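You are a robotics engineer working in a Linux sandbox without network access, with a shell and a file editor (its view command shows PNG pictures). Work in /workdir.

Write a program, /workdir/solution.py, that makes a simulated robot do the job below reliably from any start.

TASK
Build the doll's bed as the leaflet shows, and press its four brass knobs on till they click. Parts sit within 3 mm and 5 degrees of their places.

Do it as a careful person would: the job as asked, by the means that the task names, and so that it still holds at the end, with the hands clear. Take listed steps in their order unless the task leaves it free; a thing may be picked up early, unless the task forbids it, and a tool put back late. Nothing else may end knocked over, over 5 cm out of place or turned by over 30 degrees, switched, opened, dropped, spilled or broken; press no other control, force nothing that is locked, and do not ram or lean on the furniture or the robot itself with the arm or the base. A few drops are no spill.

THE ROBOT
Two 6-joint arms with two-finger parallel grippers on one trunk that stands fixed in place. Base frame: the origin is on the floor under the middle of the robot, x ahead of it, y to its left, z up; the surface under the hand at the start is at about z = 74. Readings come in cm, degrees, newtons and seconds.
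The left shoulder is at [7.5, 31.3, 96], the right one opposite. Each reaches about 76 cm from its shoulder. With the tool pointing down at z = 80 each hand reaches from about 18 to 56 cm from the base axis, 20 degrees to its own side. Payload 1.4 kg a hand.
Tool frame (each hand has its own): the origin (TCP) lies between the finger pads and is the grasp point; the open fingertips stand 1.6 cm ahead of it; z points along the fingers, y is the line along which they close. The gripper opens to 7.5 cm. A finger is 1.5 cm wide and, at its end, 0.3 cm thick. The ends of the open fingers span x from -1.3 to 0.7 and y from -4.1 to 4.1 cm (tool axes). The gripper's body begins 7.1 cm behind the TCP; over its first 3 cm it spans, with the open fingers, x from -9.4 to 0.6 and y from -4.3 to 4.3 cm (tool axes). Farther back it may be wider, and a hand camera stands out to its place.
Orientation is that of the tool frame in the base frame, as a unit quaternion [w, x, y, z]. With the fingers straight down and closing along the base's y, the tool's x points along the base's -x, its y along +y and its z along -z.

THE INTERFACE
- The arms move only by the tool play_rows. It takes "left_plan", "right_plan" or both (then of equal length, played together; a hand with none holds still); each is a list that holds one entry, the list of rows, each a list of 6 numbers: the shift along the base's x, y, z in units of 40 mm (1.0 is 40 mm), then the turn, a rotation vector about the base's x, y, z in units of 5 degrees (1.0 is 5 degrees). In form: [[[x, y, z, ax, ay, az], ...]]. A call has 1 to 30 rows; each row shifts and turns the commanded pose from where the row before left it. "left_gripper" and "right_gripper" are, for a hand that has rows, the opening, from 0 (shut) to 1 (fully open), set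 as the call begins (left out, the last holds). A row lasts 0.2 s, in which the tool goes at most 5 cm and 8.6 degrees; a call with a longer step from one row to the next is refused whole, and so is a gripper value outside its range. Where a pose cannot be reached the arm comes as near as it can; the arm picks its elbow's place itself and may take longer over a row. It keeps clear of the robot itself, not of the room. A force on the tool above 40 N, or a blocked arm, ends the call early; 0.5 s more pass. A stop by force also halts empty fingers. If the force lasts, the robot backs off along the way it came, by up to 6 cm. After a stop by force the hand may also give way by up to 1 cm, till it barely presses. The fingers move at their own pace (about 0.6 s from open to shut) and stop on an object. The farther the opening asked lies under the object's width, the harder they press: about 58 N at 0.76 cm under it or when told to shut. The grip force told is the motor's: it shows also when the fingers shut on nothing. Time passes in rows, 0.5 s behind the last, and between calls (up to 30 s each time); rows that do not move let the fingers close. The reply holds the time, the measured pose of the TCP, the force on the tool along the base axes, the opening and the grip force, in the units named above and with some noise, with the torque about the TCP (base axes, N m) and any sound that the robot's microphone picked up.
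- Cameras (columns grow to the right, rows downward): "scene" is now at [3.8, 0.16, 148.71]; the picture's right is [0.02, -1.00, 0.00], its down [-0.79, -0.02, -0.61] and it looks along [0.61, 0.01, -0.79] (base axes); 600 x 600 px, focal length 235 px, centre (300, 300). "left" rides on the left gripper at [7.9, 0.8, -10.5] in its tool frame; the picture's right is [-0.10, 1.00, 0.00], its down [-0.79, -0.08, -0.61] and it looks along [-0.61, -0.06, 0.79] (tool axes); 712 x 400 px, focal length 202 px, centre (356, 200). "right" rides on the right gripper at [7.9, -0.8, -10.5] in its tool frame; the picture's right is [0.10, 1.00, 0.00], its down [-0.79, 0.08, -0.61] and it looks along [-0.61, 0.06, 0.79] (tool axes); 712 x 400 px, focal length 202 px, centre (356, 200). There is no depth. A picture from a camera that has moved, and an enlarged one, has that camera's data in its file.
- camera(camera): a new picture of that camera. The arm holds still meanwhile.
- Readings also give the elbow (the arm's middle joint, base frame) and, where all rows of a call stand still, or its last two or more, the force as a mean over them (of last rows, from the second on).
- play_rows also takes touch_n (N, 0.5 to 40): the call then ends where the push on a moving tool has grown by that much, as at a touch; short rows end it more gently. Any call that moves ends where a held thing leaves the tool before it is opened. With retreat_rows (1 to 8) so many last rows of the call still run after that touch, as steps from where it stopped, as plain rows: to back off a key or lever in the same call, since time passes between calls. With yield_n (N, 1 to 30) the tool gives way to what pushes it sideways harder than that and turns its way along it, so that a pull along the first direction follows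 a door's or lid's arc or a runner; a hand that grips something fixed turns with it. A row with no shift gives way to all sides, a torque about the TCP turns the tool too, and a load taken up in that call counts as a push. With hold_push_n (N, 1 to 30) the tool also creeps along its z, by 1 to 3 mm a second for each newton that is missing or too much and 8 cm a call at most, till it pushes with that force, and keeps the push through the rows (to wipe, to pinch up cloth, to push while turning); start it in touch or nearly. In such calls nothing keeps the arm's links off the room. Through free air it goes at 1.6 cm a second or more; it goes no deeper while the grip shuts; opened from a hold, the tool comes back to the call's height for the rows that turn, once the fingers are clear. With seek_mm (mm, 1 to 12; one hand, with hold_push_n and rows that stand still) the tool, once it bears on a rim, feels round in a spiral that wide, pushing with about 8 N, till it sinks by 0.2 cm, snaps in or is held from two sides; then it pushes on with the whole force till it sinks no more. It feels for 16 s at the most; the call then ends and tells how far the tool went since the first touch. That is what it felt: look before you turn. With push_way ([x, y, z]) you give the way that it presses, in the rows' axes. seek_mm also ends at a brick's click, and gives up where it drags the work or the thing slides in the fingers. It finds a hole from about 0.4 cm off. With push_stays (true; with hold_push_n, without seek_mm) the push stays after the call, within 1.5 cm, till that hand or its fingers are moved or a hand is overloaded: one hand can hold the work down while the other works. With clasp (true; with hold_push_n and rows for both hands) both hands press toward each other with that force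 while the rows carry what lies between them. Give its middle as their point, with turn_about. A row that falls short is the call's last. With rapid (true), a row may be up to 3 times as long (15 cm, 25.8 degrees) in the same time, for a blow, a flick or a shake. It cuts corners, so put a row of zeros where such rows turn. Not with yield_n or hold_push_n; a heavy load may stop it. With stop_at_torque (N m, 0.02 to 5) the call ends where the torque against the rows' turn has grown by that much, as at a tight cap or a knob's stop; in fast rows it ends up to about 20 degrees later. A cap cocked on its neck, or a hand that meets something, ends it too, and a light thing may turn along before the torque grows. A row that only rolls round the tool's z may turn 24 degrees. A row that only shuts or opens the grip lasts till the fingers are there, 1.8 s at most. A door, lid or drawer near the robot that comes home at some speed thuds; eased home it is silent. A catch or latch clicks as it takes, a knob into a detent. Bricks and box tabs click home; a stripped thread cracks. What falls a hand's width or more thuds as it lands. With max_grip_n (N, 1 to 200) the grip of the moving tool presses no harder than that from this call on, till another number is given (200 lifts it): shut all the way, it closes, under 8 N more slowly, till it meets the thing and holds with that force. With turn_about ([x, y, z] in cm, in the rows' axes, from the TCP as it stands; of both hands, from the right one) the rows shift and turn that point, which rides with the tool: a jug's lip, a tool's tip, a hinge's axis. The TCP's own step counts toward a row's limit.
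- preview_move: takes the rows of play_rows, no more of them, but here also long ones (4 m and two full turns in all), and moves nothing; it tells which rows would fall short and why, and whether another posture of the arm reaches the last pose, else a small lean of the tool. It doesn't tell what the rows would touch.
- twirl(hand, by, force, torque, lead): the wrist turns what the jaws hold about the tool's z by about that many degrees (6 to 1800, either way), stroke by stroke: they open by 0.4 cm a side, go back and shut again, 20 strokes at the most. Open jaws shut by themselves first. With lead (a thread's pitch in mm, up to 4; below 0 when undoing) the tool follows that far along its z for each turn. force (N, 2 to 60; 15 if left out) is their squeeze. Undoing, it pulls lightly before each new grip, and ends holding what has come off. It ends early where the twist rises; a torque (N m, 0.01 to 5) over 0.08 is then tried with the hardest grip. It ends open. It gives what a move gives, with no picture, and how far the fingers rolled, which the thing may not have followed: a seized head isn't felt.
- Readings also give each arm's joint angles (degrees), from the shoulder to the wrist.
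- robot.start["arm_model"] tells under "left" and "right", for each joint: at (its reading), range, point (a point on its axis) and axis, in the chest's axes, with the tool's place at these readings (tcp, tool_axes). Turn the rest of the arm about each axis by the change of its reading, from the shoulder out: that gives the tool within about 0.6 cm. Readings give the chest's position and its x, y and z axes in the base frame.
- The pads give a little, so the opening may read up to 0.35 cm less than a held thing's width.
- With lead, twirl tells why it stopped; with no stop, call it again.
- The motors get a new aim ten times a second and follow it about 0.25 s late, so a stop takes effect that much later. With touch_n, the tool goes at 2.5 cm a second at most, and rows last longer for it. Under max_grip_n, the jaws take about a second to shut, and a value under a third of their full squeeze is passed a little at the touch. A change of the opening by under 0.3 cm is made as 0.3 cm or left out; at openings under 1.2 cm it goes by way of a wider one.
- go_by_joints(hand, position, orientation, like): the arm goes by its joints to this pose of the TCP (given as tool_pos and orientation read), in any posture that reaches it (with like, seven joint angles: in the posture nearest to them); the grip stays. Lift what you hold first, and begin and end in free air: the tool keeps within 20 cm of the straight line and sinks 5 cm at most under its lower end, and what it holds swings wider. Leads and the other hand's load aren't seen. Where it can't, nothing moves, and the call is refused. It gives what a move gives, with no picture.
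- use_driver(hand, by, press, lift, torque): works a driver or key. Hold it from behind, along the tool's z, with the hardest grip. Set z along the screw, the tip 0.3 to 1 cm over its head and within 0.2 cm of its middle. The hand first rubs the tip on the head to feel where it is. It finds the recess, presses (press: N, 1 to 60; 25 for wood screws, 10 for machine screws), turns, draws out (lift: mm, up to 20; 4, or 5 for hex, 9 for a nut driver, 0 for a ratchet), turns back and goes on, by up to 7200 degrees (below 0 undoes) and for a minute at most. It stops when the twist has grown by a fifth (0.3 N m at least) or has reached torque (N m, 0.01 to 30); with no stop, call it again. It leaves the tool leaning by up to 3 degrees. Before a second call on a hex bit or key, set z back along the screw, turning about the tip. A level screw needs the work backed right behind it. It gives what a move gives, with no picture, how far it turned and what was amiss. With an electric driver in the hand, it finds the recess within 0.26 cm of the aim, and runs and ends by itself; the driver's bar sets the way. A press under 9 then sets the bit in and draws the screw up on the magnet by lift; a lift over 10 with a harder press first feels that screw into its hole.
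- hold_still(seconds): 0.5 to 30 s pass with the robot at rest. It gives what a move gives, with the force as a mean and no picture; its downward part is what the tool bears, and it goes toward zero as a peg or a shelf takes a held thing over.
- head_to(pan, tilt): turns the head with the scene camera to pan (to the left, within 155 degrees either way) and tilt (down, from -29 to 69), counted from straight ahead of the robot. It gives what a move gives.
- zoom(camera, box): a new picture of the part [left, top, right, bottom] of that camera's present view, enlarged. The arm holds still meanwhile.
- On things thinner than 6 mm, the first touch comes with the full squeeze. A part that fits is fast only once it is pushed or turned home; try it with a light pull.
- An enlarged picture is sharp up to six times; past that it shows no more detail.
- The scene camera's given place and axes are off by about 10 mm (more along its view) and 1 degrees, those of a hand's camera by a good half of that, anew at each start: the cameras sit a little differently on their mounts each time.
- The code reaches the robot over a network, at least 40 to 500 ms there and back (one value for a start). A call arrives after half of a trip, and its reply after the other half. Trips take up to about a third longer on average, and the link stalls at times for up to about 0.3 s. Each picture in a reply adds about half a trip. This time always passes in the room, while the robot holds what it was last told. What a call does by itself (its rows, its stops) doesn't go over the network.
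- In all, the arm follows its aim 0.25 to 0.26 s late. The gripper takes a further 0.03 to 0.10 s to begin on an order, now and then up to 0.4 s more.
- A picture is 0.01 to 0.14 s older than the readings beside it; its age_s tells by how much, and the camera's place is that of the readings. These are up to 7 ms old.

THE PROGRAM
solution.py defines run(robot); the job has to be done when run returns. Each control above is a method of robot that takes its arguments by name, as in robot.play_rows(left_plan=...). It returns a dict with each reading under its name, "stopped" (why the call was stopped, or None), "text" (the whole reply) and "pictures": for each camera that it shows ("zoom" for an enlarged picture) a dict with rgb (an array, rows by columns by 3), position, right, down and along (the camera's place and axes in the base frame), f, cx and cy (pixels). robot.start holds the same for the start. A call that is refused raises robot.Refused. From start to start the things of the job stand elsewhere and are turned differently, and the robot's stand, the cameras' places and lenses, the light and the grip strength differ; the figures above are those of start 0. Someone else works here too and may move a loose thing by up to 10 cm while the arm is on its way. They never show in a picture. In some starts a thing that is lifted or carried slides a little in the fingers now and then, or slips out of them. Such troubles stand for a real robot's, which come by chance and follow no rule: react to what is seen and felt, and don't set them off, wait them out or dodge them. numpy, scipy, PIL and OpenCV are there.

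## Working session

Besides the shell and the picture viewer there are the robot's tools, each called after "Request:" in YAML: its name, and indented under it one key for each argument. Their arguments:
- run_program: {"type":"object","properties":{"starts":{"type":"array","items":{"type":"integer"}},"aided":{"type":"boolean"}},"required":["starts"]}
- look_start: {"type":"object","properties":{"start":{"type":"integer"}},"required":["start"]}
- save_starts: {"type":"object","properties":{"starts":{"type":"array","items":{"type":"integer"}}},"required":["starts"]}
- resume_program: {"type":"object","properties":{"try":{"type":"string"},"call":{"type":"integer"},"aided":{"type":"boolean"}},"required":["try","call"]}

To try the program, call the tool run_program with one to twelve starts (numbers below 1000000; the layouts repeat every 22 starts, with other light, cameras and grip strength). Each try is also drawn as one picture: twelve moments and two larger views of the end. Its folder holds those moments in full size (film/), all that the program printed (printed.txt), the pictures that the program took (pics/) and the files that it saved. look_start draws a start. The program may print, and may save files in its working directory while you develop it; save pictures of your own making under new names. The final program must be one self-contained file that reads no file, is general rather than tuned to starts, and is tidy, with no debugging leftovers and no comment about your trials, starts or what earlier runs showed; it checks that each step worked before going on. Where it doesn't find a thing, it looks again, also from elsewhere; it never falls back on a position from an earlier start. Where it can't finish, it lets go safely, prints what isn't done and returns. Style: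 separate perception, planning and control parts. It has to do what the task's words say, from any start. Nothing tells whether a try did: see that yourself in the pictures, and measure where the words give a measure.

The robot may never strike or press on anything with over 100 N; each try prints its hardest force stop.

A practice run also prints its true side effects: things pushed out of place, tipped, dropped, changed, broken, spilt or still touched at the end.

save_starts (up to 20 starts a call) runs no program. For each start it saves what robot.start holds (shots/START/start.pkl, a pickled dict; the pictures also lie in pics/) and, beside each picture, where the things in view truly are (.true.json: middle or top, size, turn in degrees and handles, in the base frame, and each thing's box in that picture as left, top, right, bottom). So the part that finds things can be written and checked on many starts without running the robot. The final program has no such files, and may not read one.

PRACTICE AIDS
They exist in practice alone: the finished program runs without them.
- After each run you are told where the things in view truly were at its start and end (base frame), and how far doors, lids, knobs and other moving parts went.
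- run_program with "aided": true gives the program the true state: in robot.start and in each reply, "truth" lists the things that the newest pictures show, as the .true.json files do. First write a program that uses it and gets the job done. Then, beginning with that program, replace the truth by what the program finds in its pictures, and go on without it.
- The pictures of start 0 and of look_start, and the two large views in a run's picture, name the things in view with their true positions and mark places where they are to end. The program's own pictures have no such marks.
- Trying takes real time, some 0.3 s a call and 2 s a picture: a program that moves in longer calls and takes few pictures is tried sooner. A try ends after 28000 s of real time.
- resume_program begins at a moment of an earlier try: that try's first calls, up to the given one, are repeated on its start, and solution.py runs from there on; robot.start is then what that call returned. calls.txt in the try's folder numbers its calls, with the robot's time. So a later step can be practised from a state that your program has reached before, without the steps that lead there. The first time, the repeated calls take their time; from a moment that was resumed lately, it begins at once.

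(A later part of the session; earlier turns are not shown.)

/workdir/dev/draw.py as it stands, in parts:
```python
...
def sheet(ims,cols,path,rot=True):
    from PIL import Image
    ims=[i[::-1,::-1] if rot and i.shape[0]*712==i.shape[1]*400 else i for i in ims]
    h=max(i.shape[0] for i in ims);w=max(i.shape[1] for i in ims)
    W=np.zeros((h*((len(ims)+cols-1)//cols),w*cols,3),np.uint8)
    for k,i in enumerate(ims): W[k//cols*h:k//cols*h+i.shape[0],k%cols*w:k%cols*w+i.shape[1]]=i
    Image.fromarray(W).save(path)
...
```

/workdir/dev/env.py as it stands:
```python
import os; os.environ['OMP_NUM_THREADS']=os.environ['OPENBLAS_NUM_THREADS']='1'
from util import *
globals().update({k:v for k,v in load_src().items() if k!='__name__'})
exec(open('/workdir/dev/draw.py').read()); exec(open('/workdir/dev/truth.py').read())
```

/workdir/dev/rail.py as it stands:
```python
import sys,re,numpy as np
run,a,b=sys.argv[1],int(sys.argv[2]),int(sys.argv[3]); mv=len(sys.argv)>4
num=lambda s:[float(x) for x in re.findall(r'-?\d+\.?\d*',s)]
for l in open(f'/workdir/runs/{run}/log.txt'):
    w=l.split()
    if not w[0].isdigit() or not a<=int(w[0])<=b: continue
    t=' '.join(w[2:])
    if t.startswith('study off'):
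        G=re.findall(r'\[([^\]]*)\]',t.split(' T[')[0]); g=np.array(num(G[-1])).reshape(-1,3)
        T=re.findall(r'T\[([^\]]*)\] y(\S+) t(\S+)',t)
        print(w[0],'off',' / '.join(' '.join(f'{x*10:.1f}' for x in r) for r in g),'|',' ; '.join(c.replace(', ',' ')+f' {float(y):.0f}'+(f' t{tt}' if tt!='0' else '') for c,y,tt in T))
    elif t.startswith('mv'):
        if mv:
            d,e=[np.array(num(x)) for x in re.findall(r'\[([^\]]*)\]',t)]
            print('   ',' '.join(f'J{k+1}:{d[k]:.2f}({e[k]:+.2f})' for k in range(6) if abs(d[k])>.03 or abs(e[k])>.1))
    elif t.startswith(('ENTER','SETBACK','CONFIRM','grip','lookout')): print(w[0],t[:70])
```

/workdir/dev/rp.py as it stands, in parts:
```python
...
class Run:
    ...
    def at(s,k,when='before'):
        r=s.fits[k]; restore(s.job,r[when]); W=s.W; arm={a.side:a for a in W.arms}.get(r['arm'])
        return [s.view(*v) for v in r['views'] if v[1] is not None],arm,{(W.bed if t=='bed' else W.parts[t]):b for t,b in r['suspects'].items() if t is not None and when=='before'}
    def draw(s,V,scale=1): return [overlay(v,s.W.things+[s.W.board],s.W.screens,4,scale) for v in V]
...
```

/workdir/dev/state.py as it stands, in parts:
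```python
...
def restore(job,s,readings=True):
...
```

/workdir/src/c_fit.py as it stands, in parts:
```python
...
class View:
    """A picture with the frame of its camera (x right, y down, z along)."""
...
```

View /tmp/l.png

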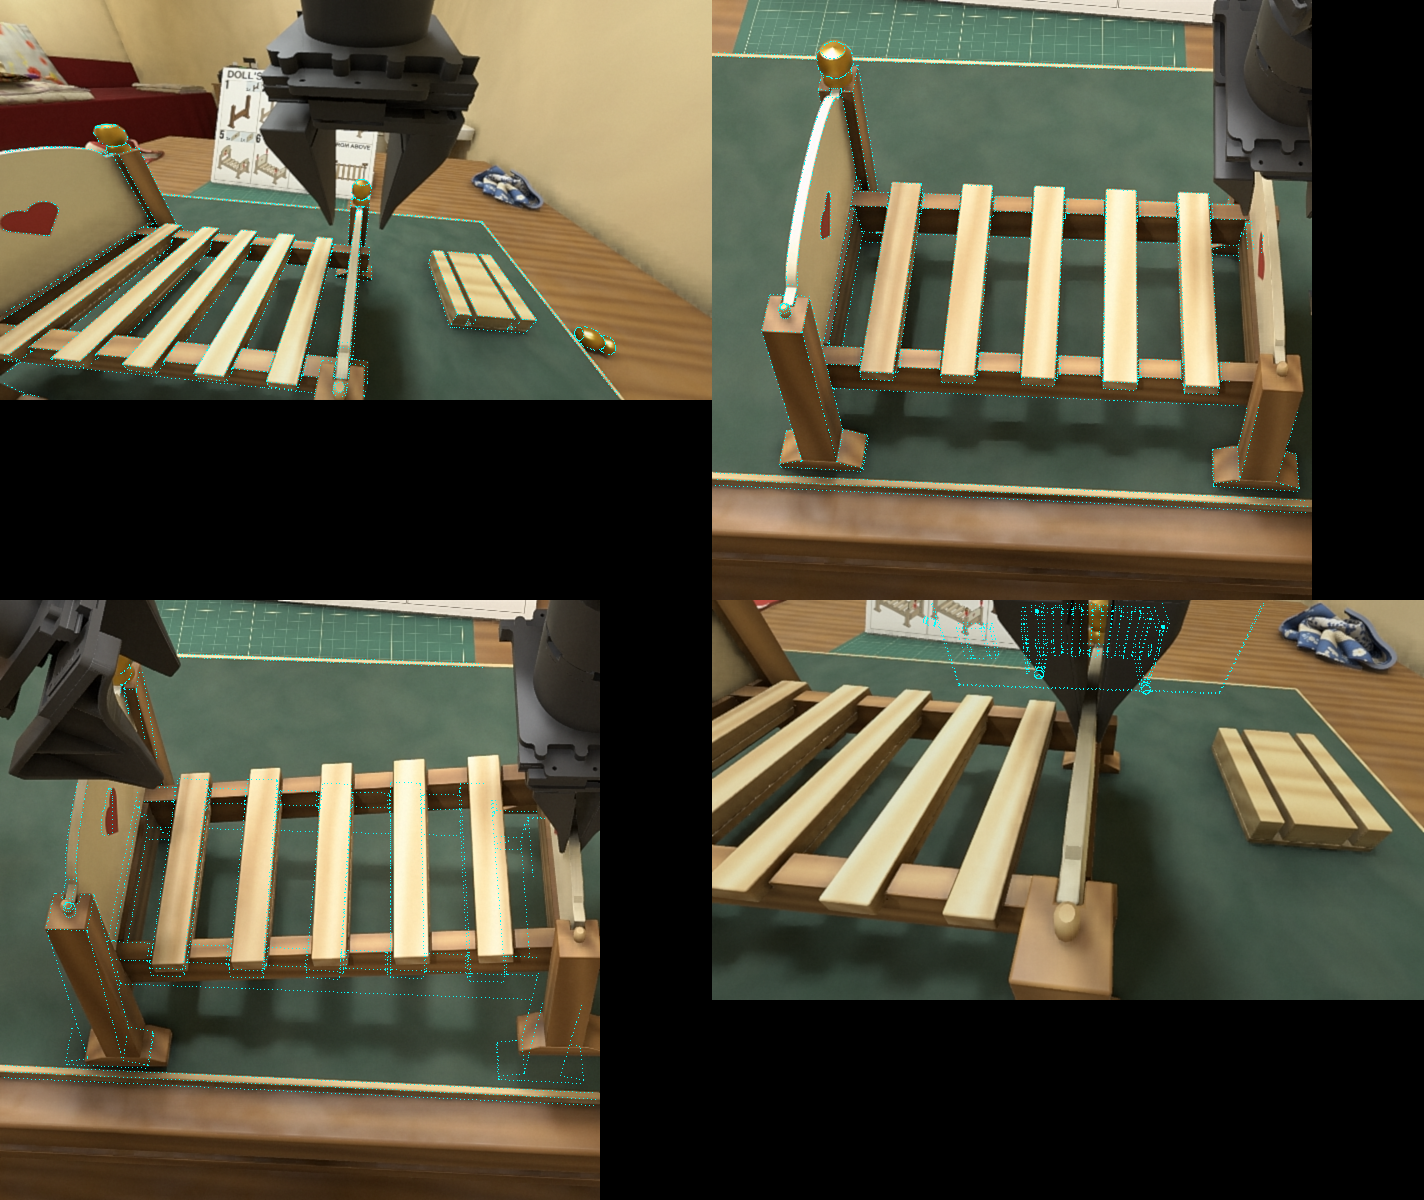

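```bash
cd /workdir
grep -H "CONFIRM False" runs/014_*/log.txt | sed 's/runs.014_//; s/.log.txt//; s/  */ /g' | cut -c1-200; grep -h SETBACK runs/014_*/log.txt | sed 's/.*SETBACK//' | sort | uniq -c | sort -rn
```

```text
start11:1035 1177.4 CONFIRM False tall panel (42.52,13.99,81.93 y0.9 t2.1) slot (42.45,13.99,82.35 y-0.8 t0.0) T[41.8, 14.1, 87.9] y-90.0 t0 d[-0.91 0.19 0.43]
start19: 535 547.4 CONFIRM False far rail (52.53,0.18,80.11 y87.3 t2.7) slot (52.52,0.15,79.33 y87.3 t0.0) T[52.0, -0.1, 81.7] y88.0 t3 d[-0.56 -0.22 0.1 ]
start24: 868 1242.0 CONFIRM False slat 2 (45.28,-13.11,81.50 y-0.2 t11.9) slot (45.10,-13.40,81.25 y-1.0 t0.0) T[46.0, -13.3, 82.4] y1.0 t12 d[ 0.73 -0.03 0.17]
start31: 992 1305.0 CONFIRM False short panel (46.54,-11.80,83.08 y-1.3 t3.8) slot (47.34,-11.83,82.35 y-1.4 t0.0) T[46.5, -11.9, 85.4] y-91.0 t0 d[-0.24 -0.07 -0.71]
start4: 418 471.3 CONFIRM False near rail (36.19,-12.12,80.01 y-89.6 t2.8) slot (36.24,-12.18,79.33 y90.4 t0.0) T[35.5, -12.0, 81.6] y-90.0 t3 d[-0.7 0.2 0.1]
      8  no slat was within reach
      7  the slat lies otherwise than thought
      6  a pose is out of reach
      5  the near rail doesn't go in
      5  the knob lies otherwise than thought
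      5  the knob isn't where it was
      4  no tall end was within reach
      4  no knob was within reach
      3  the slat isn't where it was
      3  no way is clear
      2  the far rail doesn't go in
      1  the tall panel isn't in its place
      1  the slat 2 isn't in its place
      1  the slat 2 doesn't go in
      1  the short panel stuck in its joint
      1  the short panel or its joint isn't where it should show
      1  the near rail isn't in its place
      1  the knob left the fingers
      1  the fingers have no room about the knob
      1  the far rail isn't in its place
```

```bash
cd /workdir && grep -H -B3 -E "SETBACK (a pose is out|no way is clear|the knob left|the fingers have no|the knob lies)" runs/014_*/log.txt | grep -v '^--' | sed 's/runs.014_//; s/.log.txt//; s/  */ /g; s/POOR.*//' | awk '{ if ($0 ~ /SETBACK/) print prev " ==> " $NF; prev=substr($0,1,150) }' | cut -c1-175; python dev/rail.py 014_start22 640 790 | cut -c1-120 | grep -v ENTER | sed -n 3,16p
```

```text
start10- 97 183.2 inspect True knob (30.45,-6.53,75.02 y83.5 t86.0) moved 0.24,23 T[29.6, -7.1, 75.1] y-100.0 t86 d[-0.55 -0.6 0.11] ==> thought
start10- 111 210.0 FORGET knob (30.48,-6.55,79.95 y46.2 t86.1) ==> fingers
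start10- 120 225.8 inspect True knob (62.39,-26.82,76.00 y176.6 t90.9) moved 0.08,17 T[61.8, -27.6, 76.0] y177.0 t90 d[-0.57 -0.48 -0. ] ==> thought
start10- 321 516.9 study off [-1.01 3.03 4.95 -0.86 3.24 2.08] [-1.04 3.03 5.85 -0.89 3.24 2.98] [-1.06 3.03 6.45 -0.91 3.24 3.58] [-1.13 3.03 7.35 -0 ==> reach
start11-1268 1463.1 room 3.10 -0.23 ==> knob
start13- 782 1101.3 inspect True knob (39.86,-50.10,76.00 y37.5 t94.8) moved 0.72,76 T[38.3, -51.3, 76.0] y-142.0 t90 d[-1.38 -1.44 -0.03] ==> thought
start19-1852 1665.8 study off [0.29 0.79 2.01 0.32 0.24 0.84] [0.26 0.79 2.9 0.29 0.24 1.74] [0.24 0.79 3.5 0.27 0.24 2.34] [-0.04 0.79 4.4 -0.01 0.24 ==> reach
start19-1984 1792.0 study off [0.11 0.29 1.92 0.12 0.3 1.02] [0.08 0.29 2.82 0.09 0.3 1.92] [0.06 0.29 3.42 0.07 0.3 2.52] [-0.11 0.29 4.32 -0.1 0.3 3 ==> reach
start31- 777 1013.4 inspect True knob (38.92,-36.55,76.00 y-160.3 t90.4) moved 0.83,56 T[38.5, -36.9, 76.0] y-160.0 t90 d[-0.52 -0.07 -0. ] ==> thought
start4-1048 1002.1 FIT#157 v4 q0.84 | bed 0.02,0.0 | rail 0.01,0.1 q0.89/662 (37.27,-9.96,84.53 y91.0 t3.2) | tool 0.01,0.0 | tool 0.02,0.1 | T(42.82, ==> in
start4-1048 1002.1 ---- take_stock ==> clear
start4-1048 1002.1 ---- take_stock ==> clear
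start4-1049 1008.5 mv l 16 d [ 12.62 -37.42 -42.89 45.54 -62.02 -19.11] e [ 0.11 -0.71 0.1 0. -0.3 -0.52] ==> clear
start5- 788 825.2 study off [ 0.23 -0.66 1.05 0.24 -0.73 0.24] [ 0.2 -0.66 1.95 0.21 -0.73 1.14] [ 0.18 -0.66 2.55 0.19 -0.73 1.74] [ 0.29 -0.66 3.45  ==> reach
start7- 592 654.4 FIT#97 v4 q0.83 | bed 0.04,0.0 | rail 0.04,0.3 q0.86/440 (36.95,-7.40,84.45 y-89.6 t5.3) | tool 0.08,0.1 | tool 0.03,0.0 | T(41.94,7 ==> reach
start7-1230 1370.8 inspect True knob (34.22,-36.10,76.00 y-31.2 t88.2) moved 0.93,18 T[33.4, -36.0, 76.0] y-22.0 t83 d[-0.97 -0.16 0.01] ==> thought
start8- 698 805.2 FIT#113 v4 q0.84 | bed 0.03,0.1 | tall panel 0.73,1.8 q0.66/450 (43.82,-4.76,93.10 y0.2 t1.0) | tool 0.00,0.0 | tool 0.06,0.1 | T(43 ==> reach
659 off -1.3 -0.0 -0.3 / -0.9 -1.0 9.4 | 36.6 -8.4 83.5 -179 t9 ; 35.2 -3.4 80.9 -90 ; 46.9 -3.3 80.9 90
669 off -5.7 -0.4 27.5 / -5.7 0.7 29.1 | 36.6 -8.2 85.3 180 t11 ; 35.2 -3.4 80.9 -90 ; 46.9 -3.3 80.9 90
674 off 1.5 5.0 12.2 / 1.5 4.3 12.3 | 37.3 -7.8 83.7 -179 t12 ; 35.2 -3.4 80.9 -90 ; 46.9 -3.3 80.9 90
681 off -0.2 -0.7 2.1 / -0.2 -1.2 4.4 | 37.1 -8.4 82.9 -179 t13 ; 35.2 -3.4 80.9 -90 ; 46.9 -3.3 80.9 90
689 off -5.2 -1.5 -5.2 / -4.7 -0.8 4.8 | 37.1 -8.3 82.8 -180 t14 ; 35.2 -3.4 80.9 -90 ; 46.9 -3.3 80.9 90
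694 off -4.3 -2.5 -2.8 / -3.8 -1.6 7.4 | 37.2 -8.4 83.1 -180 t14 ; 35.2 -3.4 80.9 -90 ; 46.9 -3.3 80.9 90
706 off 3.6 2.1 3.1 / 3.6 1.6 4.5 | 37.7 -8.2 82.9 -179 t9 ; 35.2 -3.4 80.9 -90 ; 46.9 -3.3 80.9 90
712 off 1.8 0.2 3.6 / 1.8 -0.5 6.1 | 37.5 -8.4 83.1 -179 t11 ; 35.2 -3.4 80.9 -90 ; 46.9 -3.3 80.9 90
720 off 0.8 1.7 -4.6 / 1.5 0.2 6.7 | 37.5 -8.4 82.8 -180 t12 ; 35.2 -3.4 80.9 -90 ; 46.9 -3.3 80.9 90
725 off 5.2 -2.2 3.0 / 5.6 -1.4 12.0 | 37.6 -8.5 83.5 -180 t12 ; 35.2 -3.4 80.9 -90 ; 46.9 -3.3 80.9 90
736 off -0.8 2.5 3.5 / -0.6 -0.5 9.5 | 37.0 -8.3 83.0 -178 t17 ; 35.2 -3.3 80.9 -90 ; 46.9 -3.3 80.9 90
746 off -4.2 0.1 6.3 / -4.1 -1.2 8.3 | 37.2 -8.4 82.8 180 t22 ; 35.2 -3.3 80.9 -90 ; 46.9 -3.3 80.9 90
755 off 5.6 -7.4 1.1 / 6.0 -1.1 5.9 | 37.6 -8.3 82.8 178 t22 ; 35.2 -3.3 80.9 -90 ; 46.9 -3.3 80.9 90
765 off -1.9 -0.1 29.1 / -1.9 2.6 28.9 | 36.8 -8.0 85.1 180 t20 ; 35.2 -3.3 80.9 -90 ; 46.9 -3.3 80.9 90
```

```bash
cd /workdir && awk '$1>=625 && $1<=660' runs/014_start22/log.txt | grep -vE "steer| mv |room" | sed 's/  */ /g; s/POOR.*\]//; s/| T(.*//; s/study off.* T\[\(3[67]\)/T[\1/' | cut -c1-175 | head -14
```

```text
 629 704.4 FIT#101 v4 q0.83 | bed 0.06,0.2 | slat 0.34,0.7 q0.53/275 (41.21,-7.42,82.23 y2.2 t5.6) | tool 0.08,0.1 | tool 0.01,0.0 
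 629 704.4 study off [-0.22 0.18 0.22 -0.21 -0.01 0.69] T[35.9, -8.3, 83.3] y-178.0 t5 d[-5.35 -0.81 0.33] T[35.2, -3.4, 80.9] y-90.0 t0 d[-0.34 -0.58 0.07] T[46.9, -3.3, 80.9
 638 711.3 FIT#102 v4 q0.83 | bed 0.02,0.1 | slat 0.14,1.0 q0.53/283 (41.25,-7.49,82.16 y1.5 t4.5) | tool 0.06,0.2 | tool 0.02,0.0 
 638 711.3 T[36.0, -8.3, 83.1] y-179.0 t6 d[-5.28 -0.75 0.19] T[35.2, -3.4, 80.9] y-90.0 t0 d[-0.35 -0.57 0.05] T[46.9, -3.3, 80.9] y90.0 t0 d[-0.26 -0.7 0.06]
 646 717.4 FIT#103 v4 q0.83 | bed 0.04,0.1 | slat 0.18,0.9 q0.55/293 (41.48,-7.52,82.26 y1.9 t2.9) | tool 0.10,0.1 | tool 0.02,0.0 
 646 717.4 T[36.5, -8.4, 83.2] y-178.0 t7 d[-5. -0.85 0.2 ] T[35.2, -3.4, 80.9] y-90.0 t0 d[-0.33 -0.57 0.06] T[46.9, -3.3, 80.9] y90.0 t0 d[-0.27 -0.7 0.06]
 654 724.1 FIT#104 v4 q0.83 | bed 0.01,0.1 | slat 0.19,4.5 q0.52/278 (41.36,-7.51,81.66 y1.7 t7.4) | tool 0.06,0.1 | tool 0.01,0.0 
 654 724.1 T[36.5, -8.3, 83.0] y-179.0 t8 d[-4.94 -0.73 0.59] T[35.2, -3.4, 80.9] y-90.0 t0 d[-0.34 -0.54 0.06] T[46.9, -3.3, 80.9] y90.0 t0 d[-0.32 -0.68 0.09]
 659 726.8 FIT#105 v4 q0.82 | bed 0.04,0.1 | slat 0.18,1.9 q0.56/361 (41.30,-7.59,82.22 y1.7 t8.0) | tool 0.09,0.1 | tool 0.02,0.0 
 659 726.8 T[36.6, -8.4, 83.5] y-179.0 t9 d[-4.77 -0.74 0.53] T[35.2, -3.4, 80.9] y-90.0 t0 d[-0.33 -0.55 0.08] T[46.9, -3.3, 80.9] y90.0 t0 d[-0.24 -0.68 0.07]
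 659 726.8 ENTER False
```

```bash
cd /workdir && awk '$1>=590 && $1<=626' runs/014_start22/log.txt | grep -E "MOVE|inspect|grip|study off" | sed 's/  */ /g; s/study off.*\] T\[\([0-9. ,-]*\] y[-0-9.]* t[0-9]* d[^T]*\)T.*T.*/T[\1/' | cut -c1-175 | tail -6; python - <<'EOF'
import sys; sys.path.insert(0,'/workdir/dev')
from rp import *
r=Run('014_start22'); f=[y for y in r.R if y['t']=='fit' and y['k'] in (97,98,99)]; print([(y['k'],y['n'],len(y['views'])) for y in f])
x=[x for x in r.R if x['t']=='inspect' and x['n']<620][-1]; f=[y for y in r.R if y['t']=='fit' and y['n']<=x['n']][-1]
V,_,_=r.at(f['k'],'after'); restore(r.job,x['after']); ims=r.draw(V[:1]); V,_,_=r.at(f['k']+2,'after'); ims+=r.draw(V[:1]); sheet(ims,2,'/tmp/l.png')
EOF
```

```text
 593 676.4 T[41.1, -12.9, 82.0] y-180.0 t0 d[-0.14 -5.33 -0.9 ] 
 600 682.7 T[41.1, -12.9, 82.0] y-180.0 t0 d[-0.22 -5.38 -0.88] 
 606 686.5 T[41.1, -12.9, 82.0] y-180.0 t0 d[-0.36 -5.37 -0.87] 
 614 693.1 T[41.1, -12.9, 82.0] y-180.0 t0 d[-0.22 -5.35 -0.68] 
 620 697.2 T[41.1, -12.9, 82.0] y-180.0 t0 d[-0.13 -5.37 -0.86] 
[(97, 600, 4), (98, 606, 4), (99, 614, 4)]
```

View /tmp/l.png

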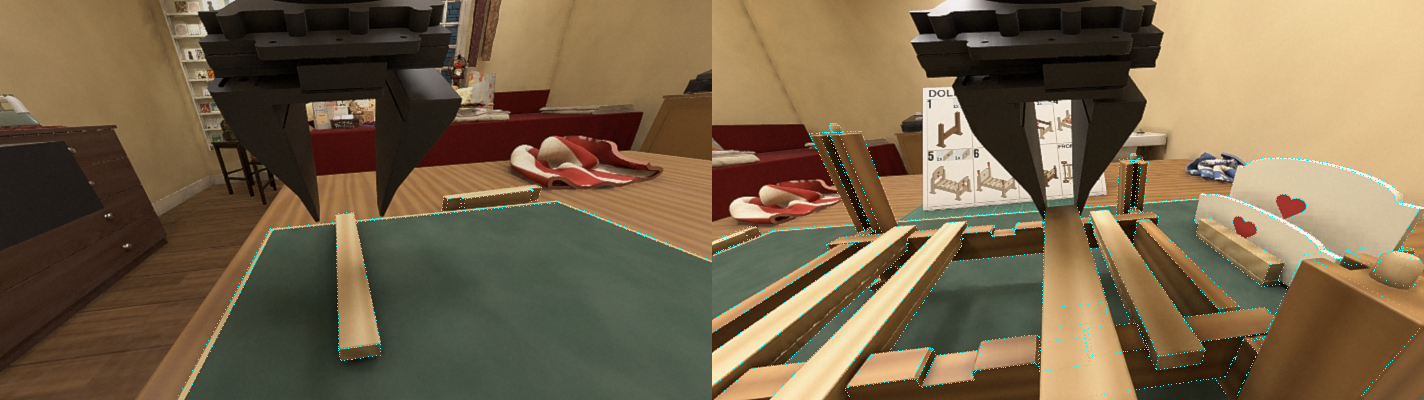

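```bash
cd /workdir; ls; wc -l src/*.py
```

```text
bak
dev
pics
runs
shots
solution.py
src
start0
   263 src/a_geometry.py
   111 src/b_models.py
   213 src/b_robot.py
   302 src/c_fit.py
   265 src/d_find.py
   272 src/e_world.py
   213 src/f_grasps.py
   400 src/g_plan.py
   151 src/h_drive.py
   348 src/i_hand.py
   197 src/j_job.py
  2735 total
```

```bash
cd /workdir; cat src/h_drive.py
```

```text
# ======================================================================================
# Control: driving the soft joints
# ======================================================================================

class Setback(Exception):
    """A step didn't work; the job goes on from what it then finds."""


class Link:
    """The connection to the robot; keeps the newest readings and counts the clicks heard."""

    def __init__(self, robot):
        self.robot, self.readings, self.clicks = robot, dict(robot.start), 0

    def call(self, name, **arguments):
        try:
            reply = getattr(self.robot, name)(**arguments)
        except self.robot.Refused as refusal:
            raise Setback(f"{name} was refused: {refusal}") from refusal
        self.readings = {**self.readings, **reply}
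        self.clicks += any(line.startswith("heard") and ("snap" in line or "click" in line)
                           for line in reply["text"].splitlines())
        return reply

    def picture(self, camera, box=None):
        if box is None:
            return self.call("camera", camera=camera)["pictures"][camera]
        return self.call("zoom", camera=camera, box=[int(v) for v in box])["pictures"]["zoom"]


def eased(rows):
    """Shares of a way, one for each row, that begin and end slowly."""
    return (1 - np.cos(np.linspace(0, np.pi, max(1, int(np.ceil(rows))) + 1)[1:])) / 2


class Drive:
    """Moves one arm along joint paths.

    A joint moves only when its aim leads it by more than its friction, so the aim runs ahead by
    that much and is put back on the joint at the end, which keeps it from creeping on. Friction
    grows with the load and is uneven, so the leads are corrected by what each move falls short:
    a little for good, and more for as long as the joint stays near that angle.
    """

    FRICTION = np.array([0.6, 0.58, 0.7, 1.6, 1.26, 0.98])
    FRICTION_BY_LOAD = np.array([0, 0.96, 0.45, 0, 0, 0])
    DROOP = np.array([0, -0.35, -0.25, -0.1, 0, 0])
    SCATTER = np.array([0.1, 0.16, 0.36, 0.24, 0.13, 0.11])
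    STIFFNESS = np.array([80, 80, 80, 10, 10, 10])  # N m per radian
    ROW_SHIFT, ROW_TURN = 4.6, 8.0

    def __init__(self, link, side):
        self.link, self.side = link, side
        self.linkage = Linkage(link.readings["arm_model"][side], link.readings["chest position"])
        self.aim, self.adrift = self.q, True
        self.lasting, self.passing, self.learnt_at = np.zeros((2, 6)), np.zeros((2, 6)), self.q

    def reading(self, name):
        return self.link.readings[f"{self.side}_{name}"]

    def _kept(self, q):
        return np.exp(-np.abs(q - self.learnt_at) / 1.5)

    def leads(self, q):
        """By how much the aims have to lead at these angles: forward, and backward."""
        friction = self.FRICTION + self.FRICTION_BY_LOAD * np.abs(np.r_[0, self.linkage.levers(q), 0])
        return self.DROOP + [friction, -friction] + self.lasting + self._kept(q) * self.passing

    def idle(self, q):
        """The aims that leave the joints at rest at these angles."""
        return q + self.DROOP + self.lasting.mean(0)

    @property
    def q(self):
        """Joint angles, sharpened by the finer reading of the tool's pose."""
        q = self.linkage.from_reading(self.reading("joint angles"))
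        w, x, y, z = self.reading("orientation")
        read = Pose(self.reading("tool_pos"), Rotation.from_quat([x, y, z, w]).as_matrix())
        noise = np.r_[np.full(3, 0.012), np.full(3, 0.0009), np.full(6, 0.04)]
        rows = np.vstack([self.linkage.jacobian(q), np.eye(6)]) / noise[:, None]
        miss = np.r_[self.linkage.pose(q).twist_to(read), np.zeros(6)] / noise
        return q + np.linalg.lstsq(rows, miss, rcond=None)[0]

    def anchor(self, q):
        """Sets the aim outright, in free air."""
        pose = self.linkage.pose(q)
        x, y, z, w = Rotation.from_matrix(pose.R).as_quat().tolist()
        self.link.call("go_by_joints", hand=self.side, position=pose.p.tolist(), orientation=[w, x, y, z])
        self.aim, self.adrift = np.array(q, float), False

    def _rows_needed(self, a, b):
        shift, turn = self.linkage.pose(a).gap_to(self.linkage.pose(b))
        return max(shift / self.ROW_SHIFT, turn / self.ROW_TURN, np.abs(b - a).max() / 12)

    def play(self, aims, opening=None):
        """Plays joint aims as rows; returns why the arm stopped short, or None."""
        chain, options = [self.aim], {}
        for aim in np.clip(aims, self.linkage.low + 0.3, self.linkage.high - 0.3):
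            count = max(1, int(np.ceil(self._rows_needed(chain[-1], aim))))
            chain.extend(np.linspace(chain[-1], aim, count + 1)[1:])
        poses = [self.linkage.pose(aim) for aim in chain]
        twists = np.array([a.twist_to(b) for a, b in zip(poses, poses[1:])])
        rows = np.c_[twists[:, :3] / 4, np.degrees(twists[:, 3:]) / 5]
        if opening is not None:
            options[f"{self.side}_gripper"] = float(np.clip(opening / FULL_OPENING, 0, 1))
        for begin in range(0, len(rows), 30):
            part = rows[begin:begin + 30]
            reply = self.link.call("play_rows", **{f"{self.side}_plan": [part.tolist()]}, **options)
            self.aim = chain[begin + len(part)]
            if reply["stopped"] or "out of reach" in reply["text"]:
                self.aim, self.adrift = self.q, True
                return reply["stopped"] or "a pose was out of reach"
        return None

    def grip(self, opening):
        return self.play([self.aim], opening)

    def follow(self, path, opening=None, adapt=True):
        """Goes through joint angles, one set for each row."""
        start = turning = self.q
        aims, ways = [], np.zeros(6)
        for q in path:
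            moving = np.abs(q - turning) > 0.03
            ways, turning = np.where(moving, np.sign(q - turning), ways), np.where(moving, q, turning)
            aims.append(np.select([ways > 0, ways < 0], list(q + self.leads(q)), self.idle(q)))
        stopped = self.play(aims + aims[-1:] + [self.idle(path[-1])], opening)
        if adapt and not stopped:
            self._adapt(ways, path[-1], np.abs(self.q - start) < 0.08)
        return stopped

    def _adapt(self, ways, goal, stuck):
        short, used = np.clip(goal - self.q, -0.6, 0.6), np.array([ways > 0, ways < 0])
        gain = np.where(stuck, 0.95 * used, 0.6 * used + 0.2 * used[::-1])
        self.passing = np.clip(self._kept(goal) * self.passing + gain * short, -0.9, 0.9)
        self.lasting = np.clip(self.lasting + 0.06 * used * ~stuck * short, -0.5, 0.5)
        self.learnt_at = goal

    def travel(self, waypoints, opening=None):
        """Goes straight, by the joints, from waypoint to waypoint."""
        if self.adrift:
            self.anchor(self.q - (0, 3, 0, 0, 0, 0))
        legs = zip([self.q] + waypoints, waypoints)
        path = [a + share * (b - a) for a, b in legs for share in eased(self._rows_needed(a, b) / 0.62)]
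        return self.follow(path, opening)

    def bearing_down(self, q, newtons):
        """How far the aims have to lead for the tool to push straight down with a force."""
        torque = np.degrees(self.linkage.jacobian(q)[2]) / 100 * -newtons
        return np.degrees(torque / self.STIFFNESS)
```

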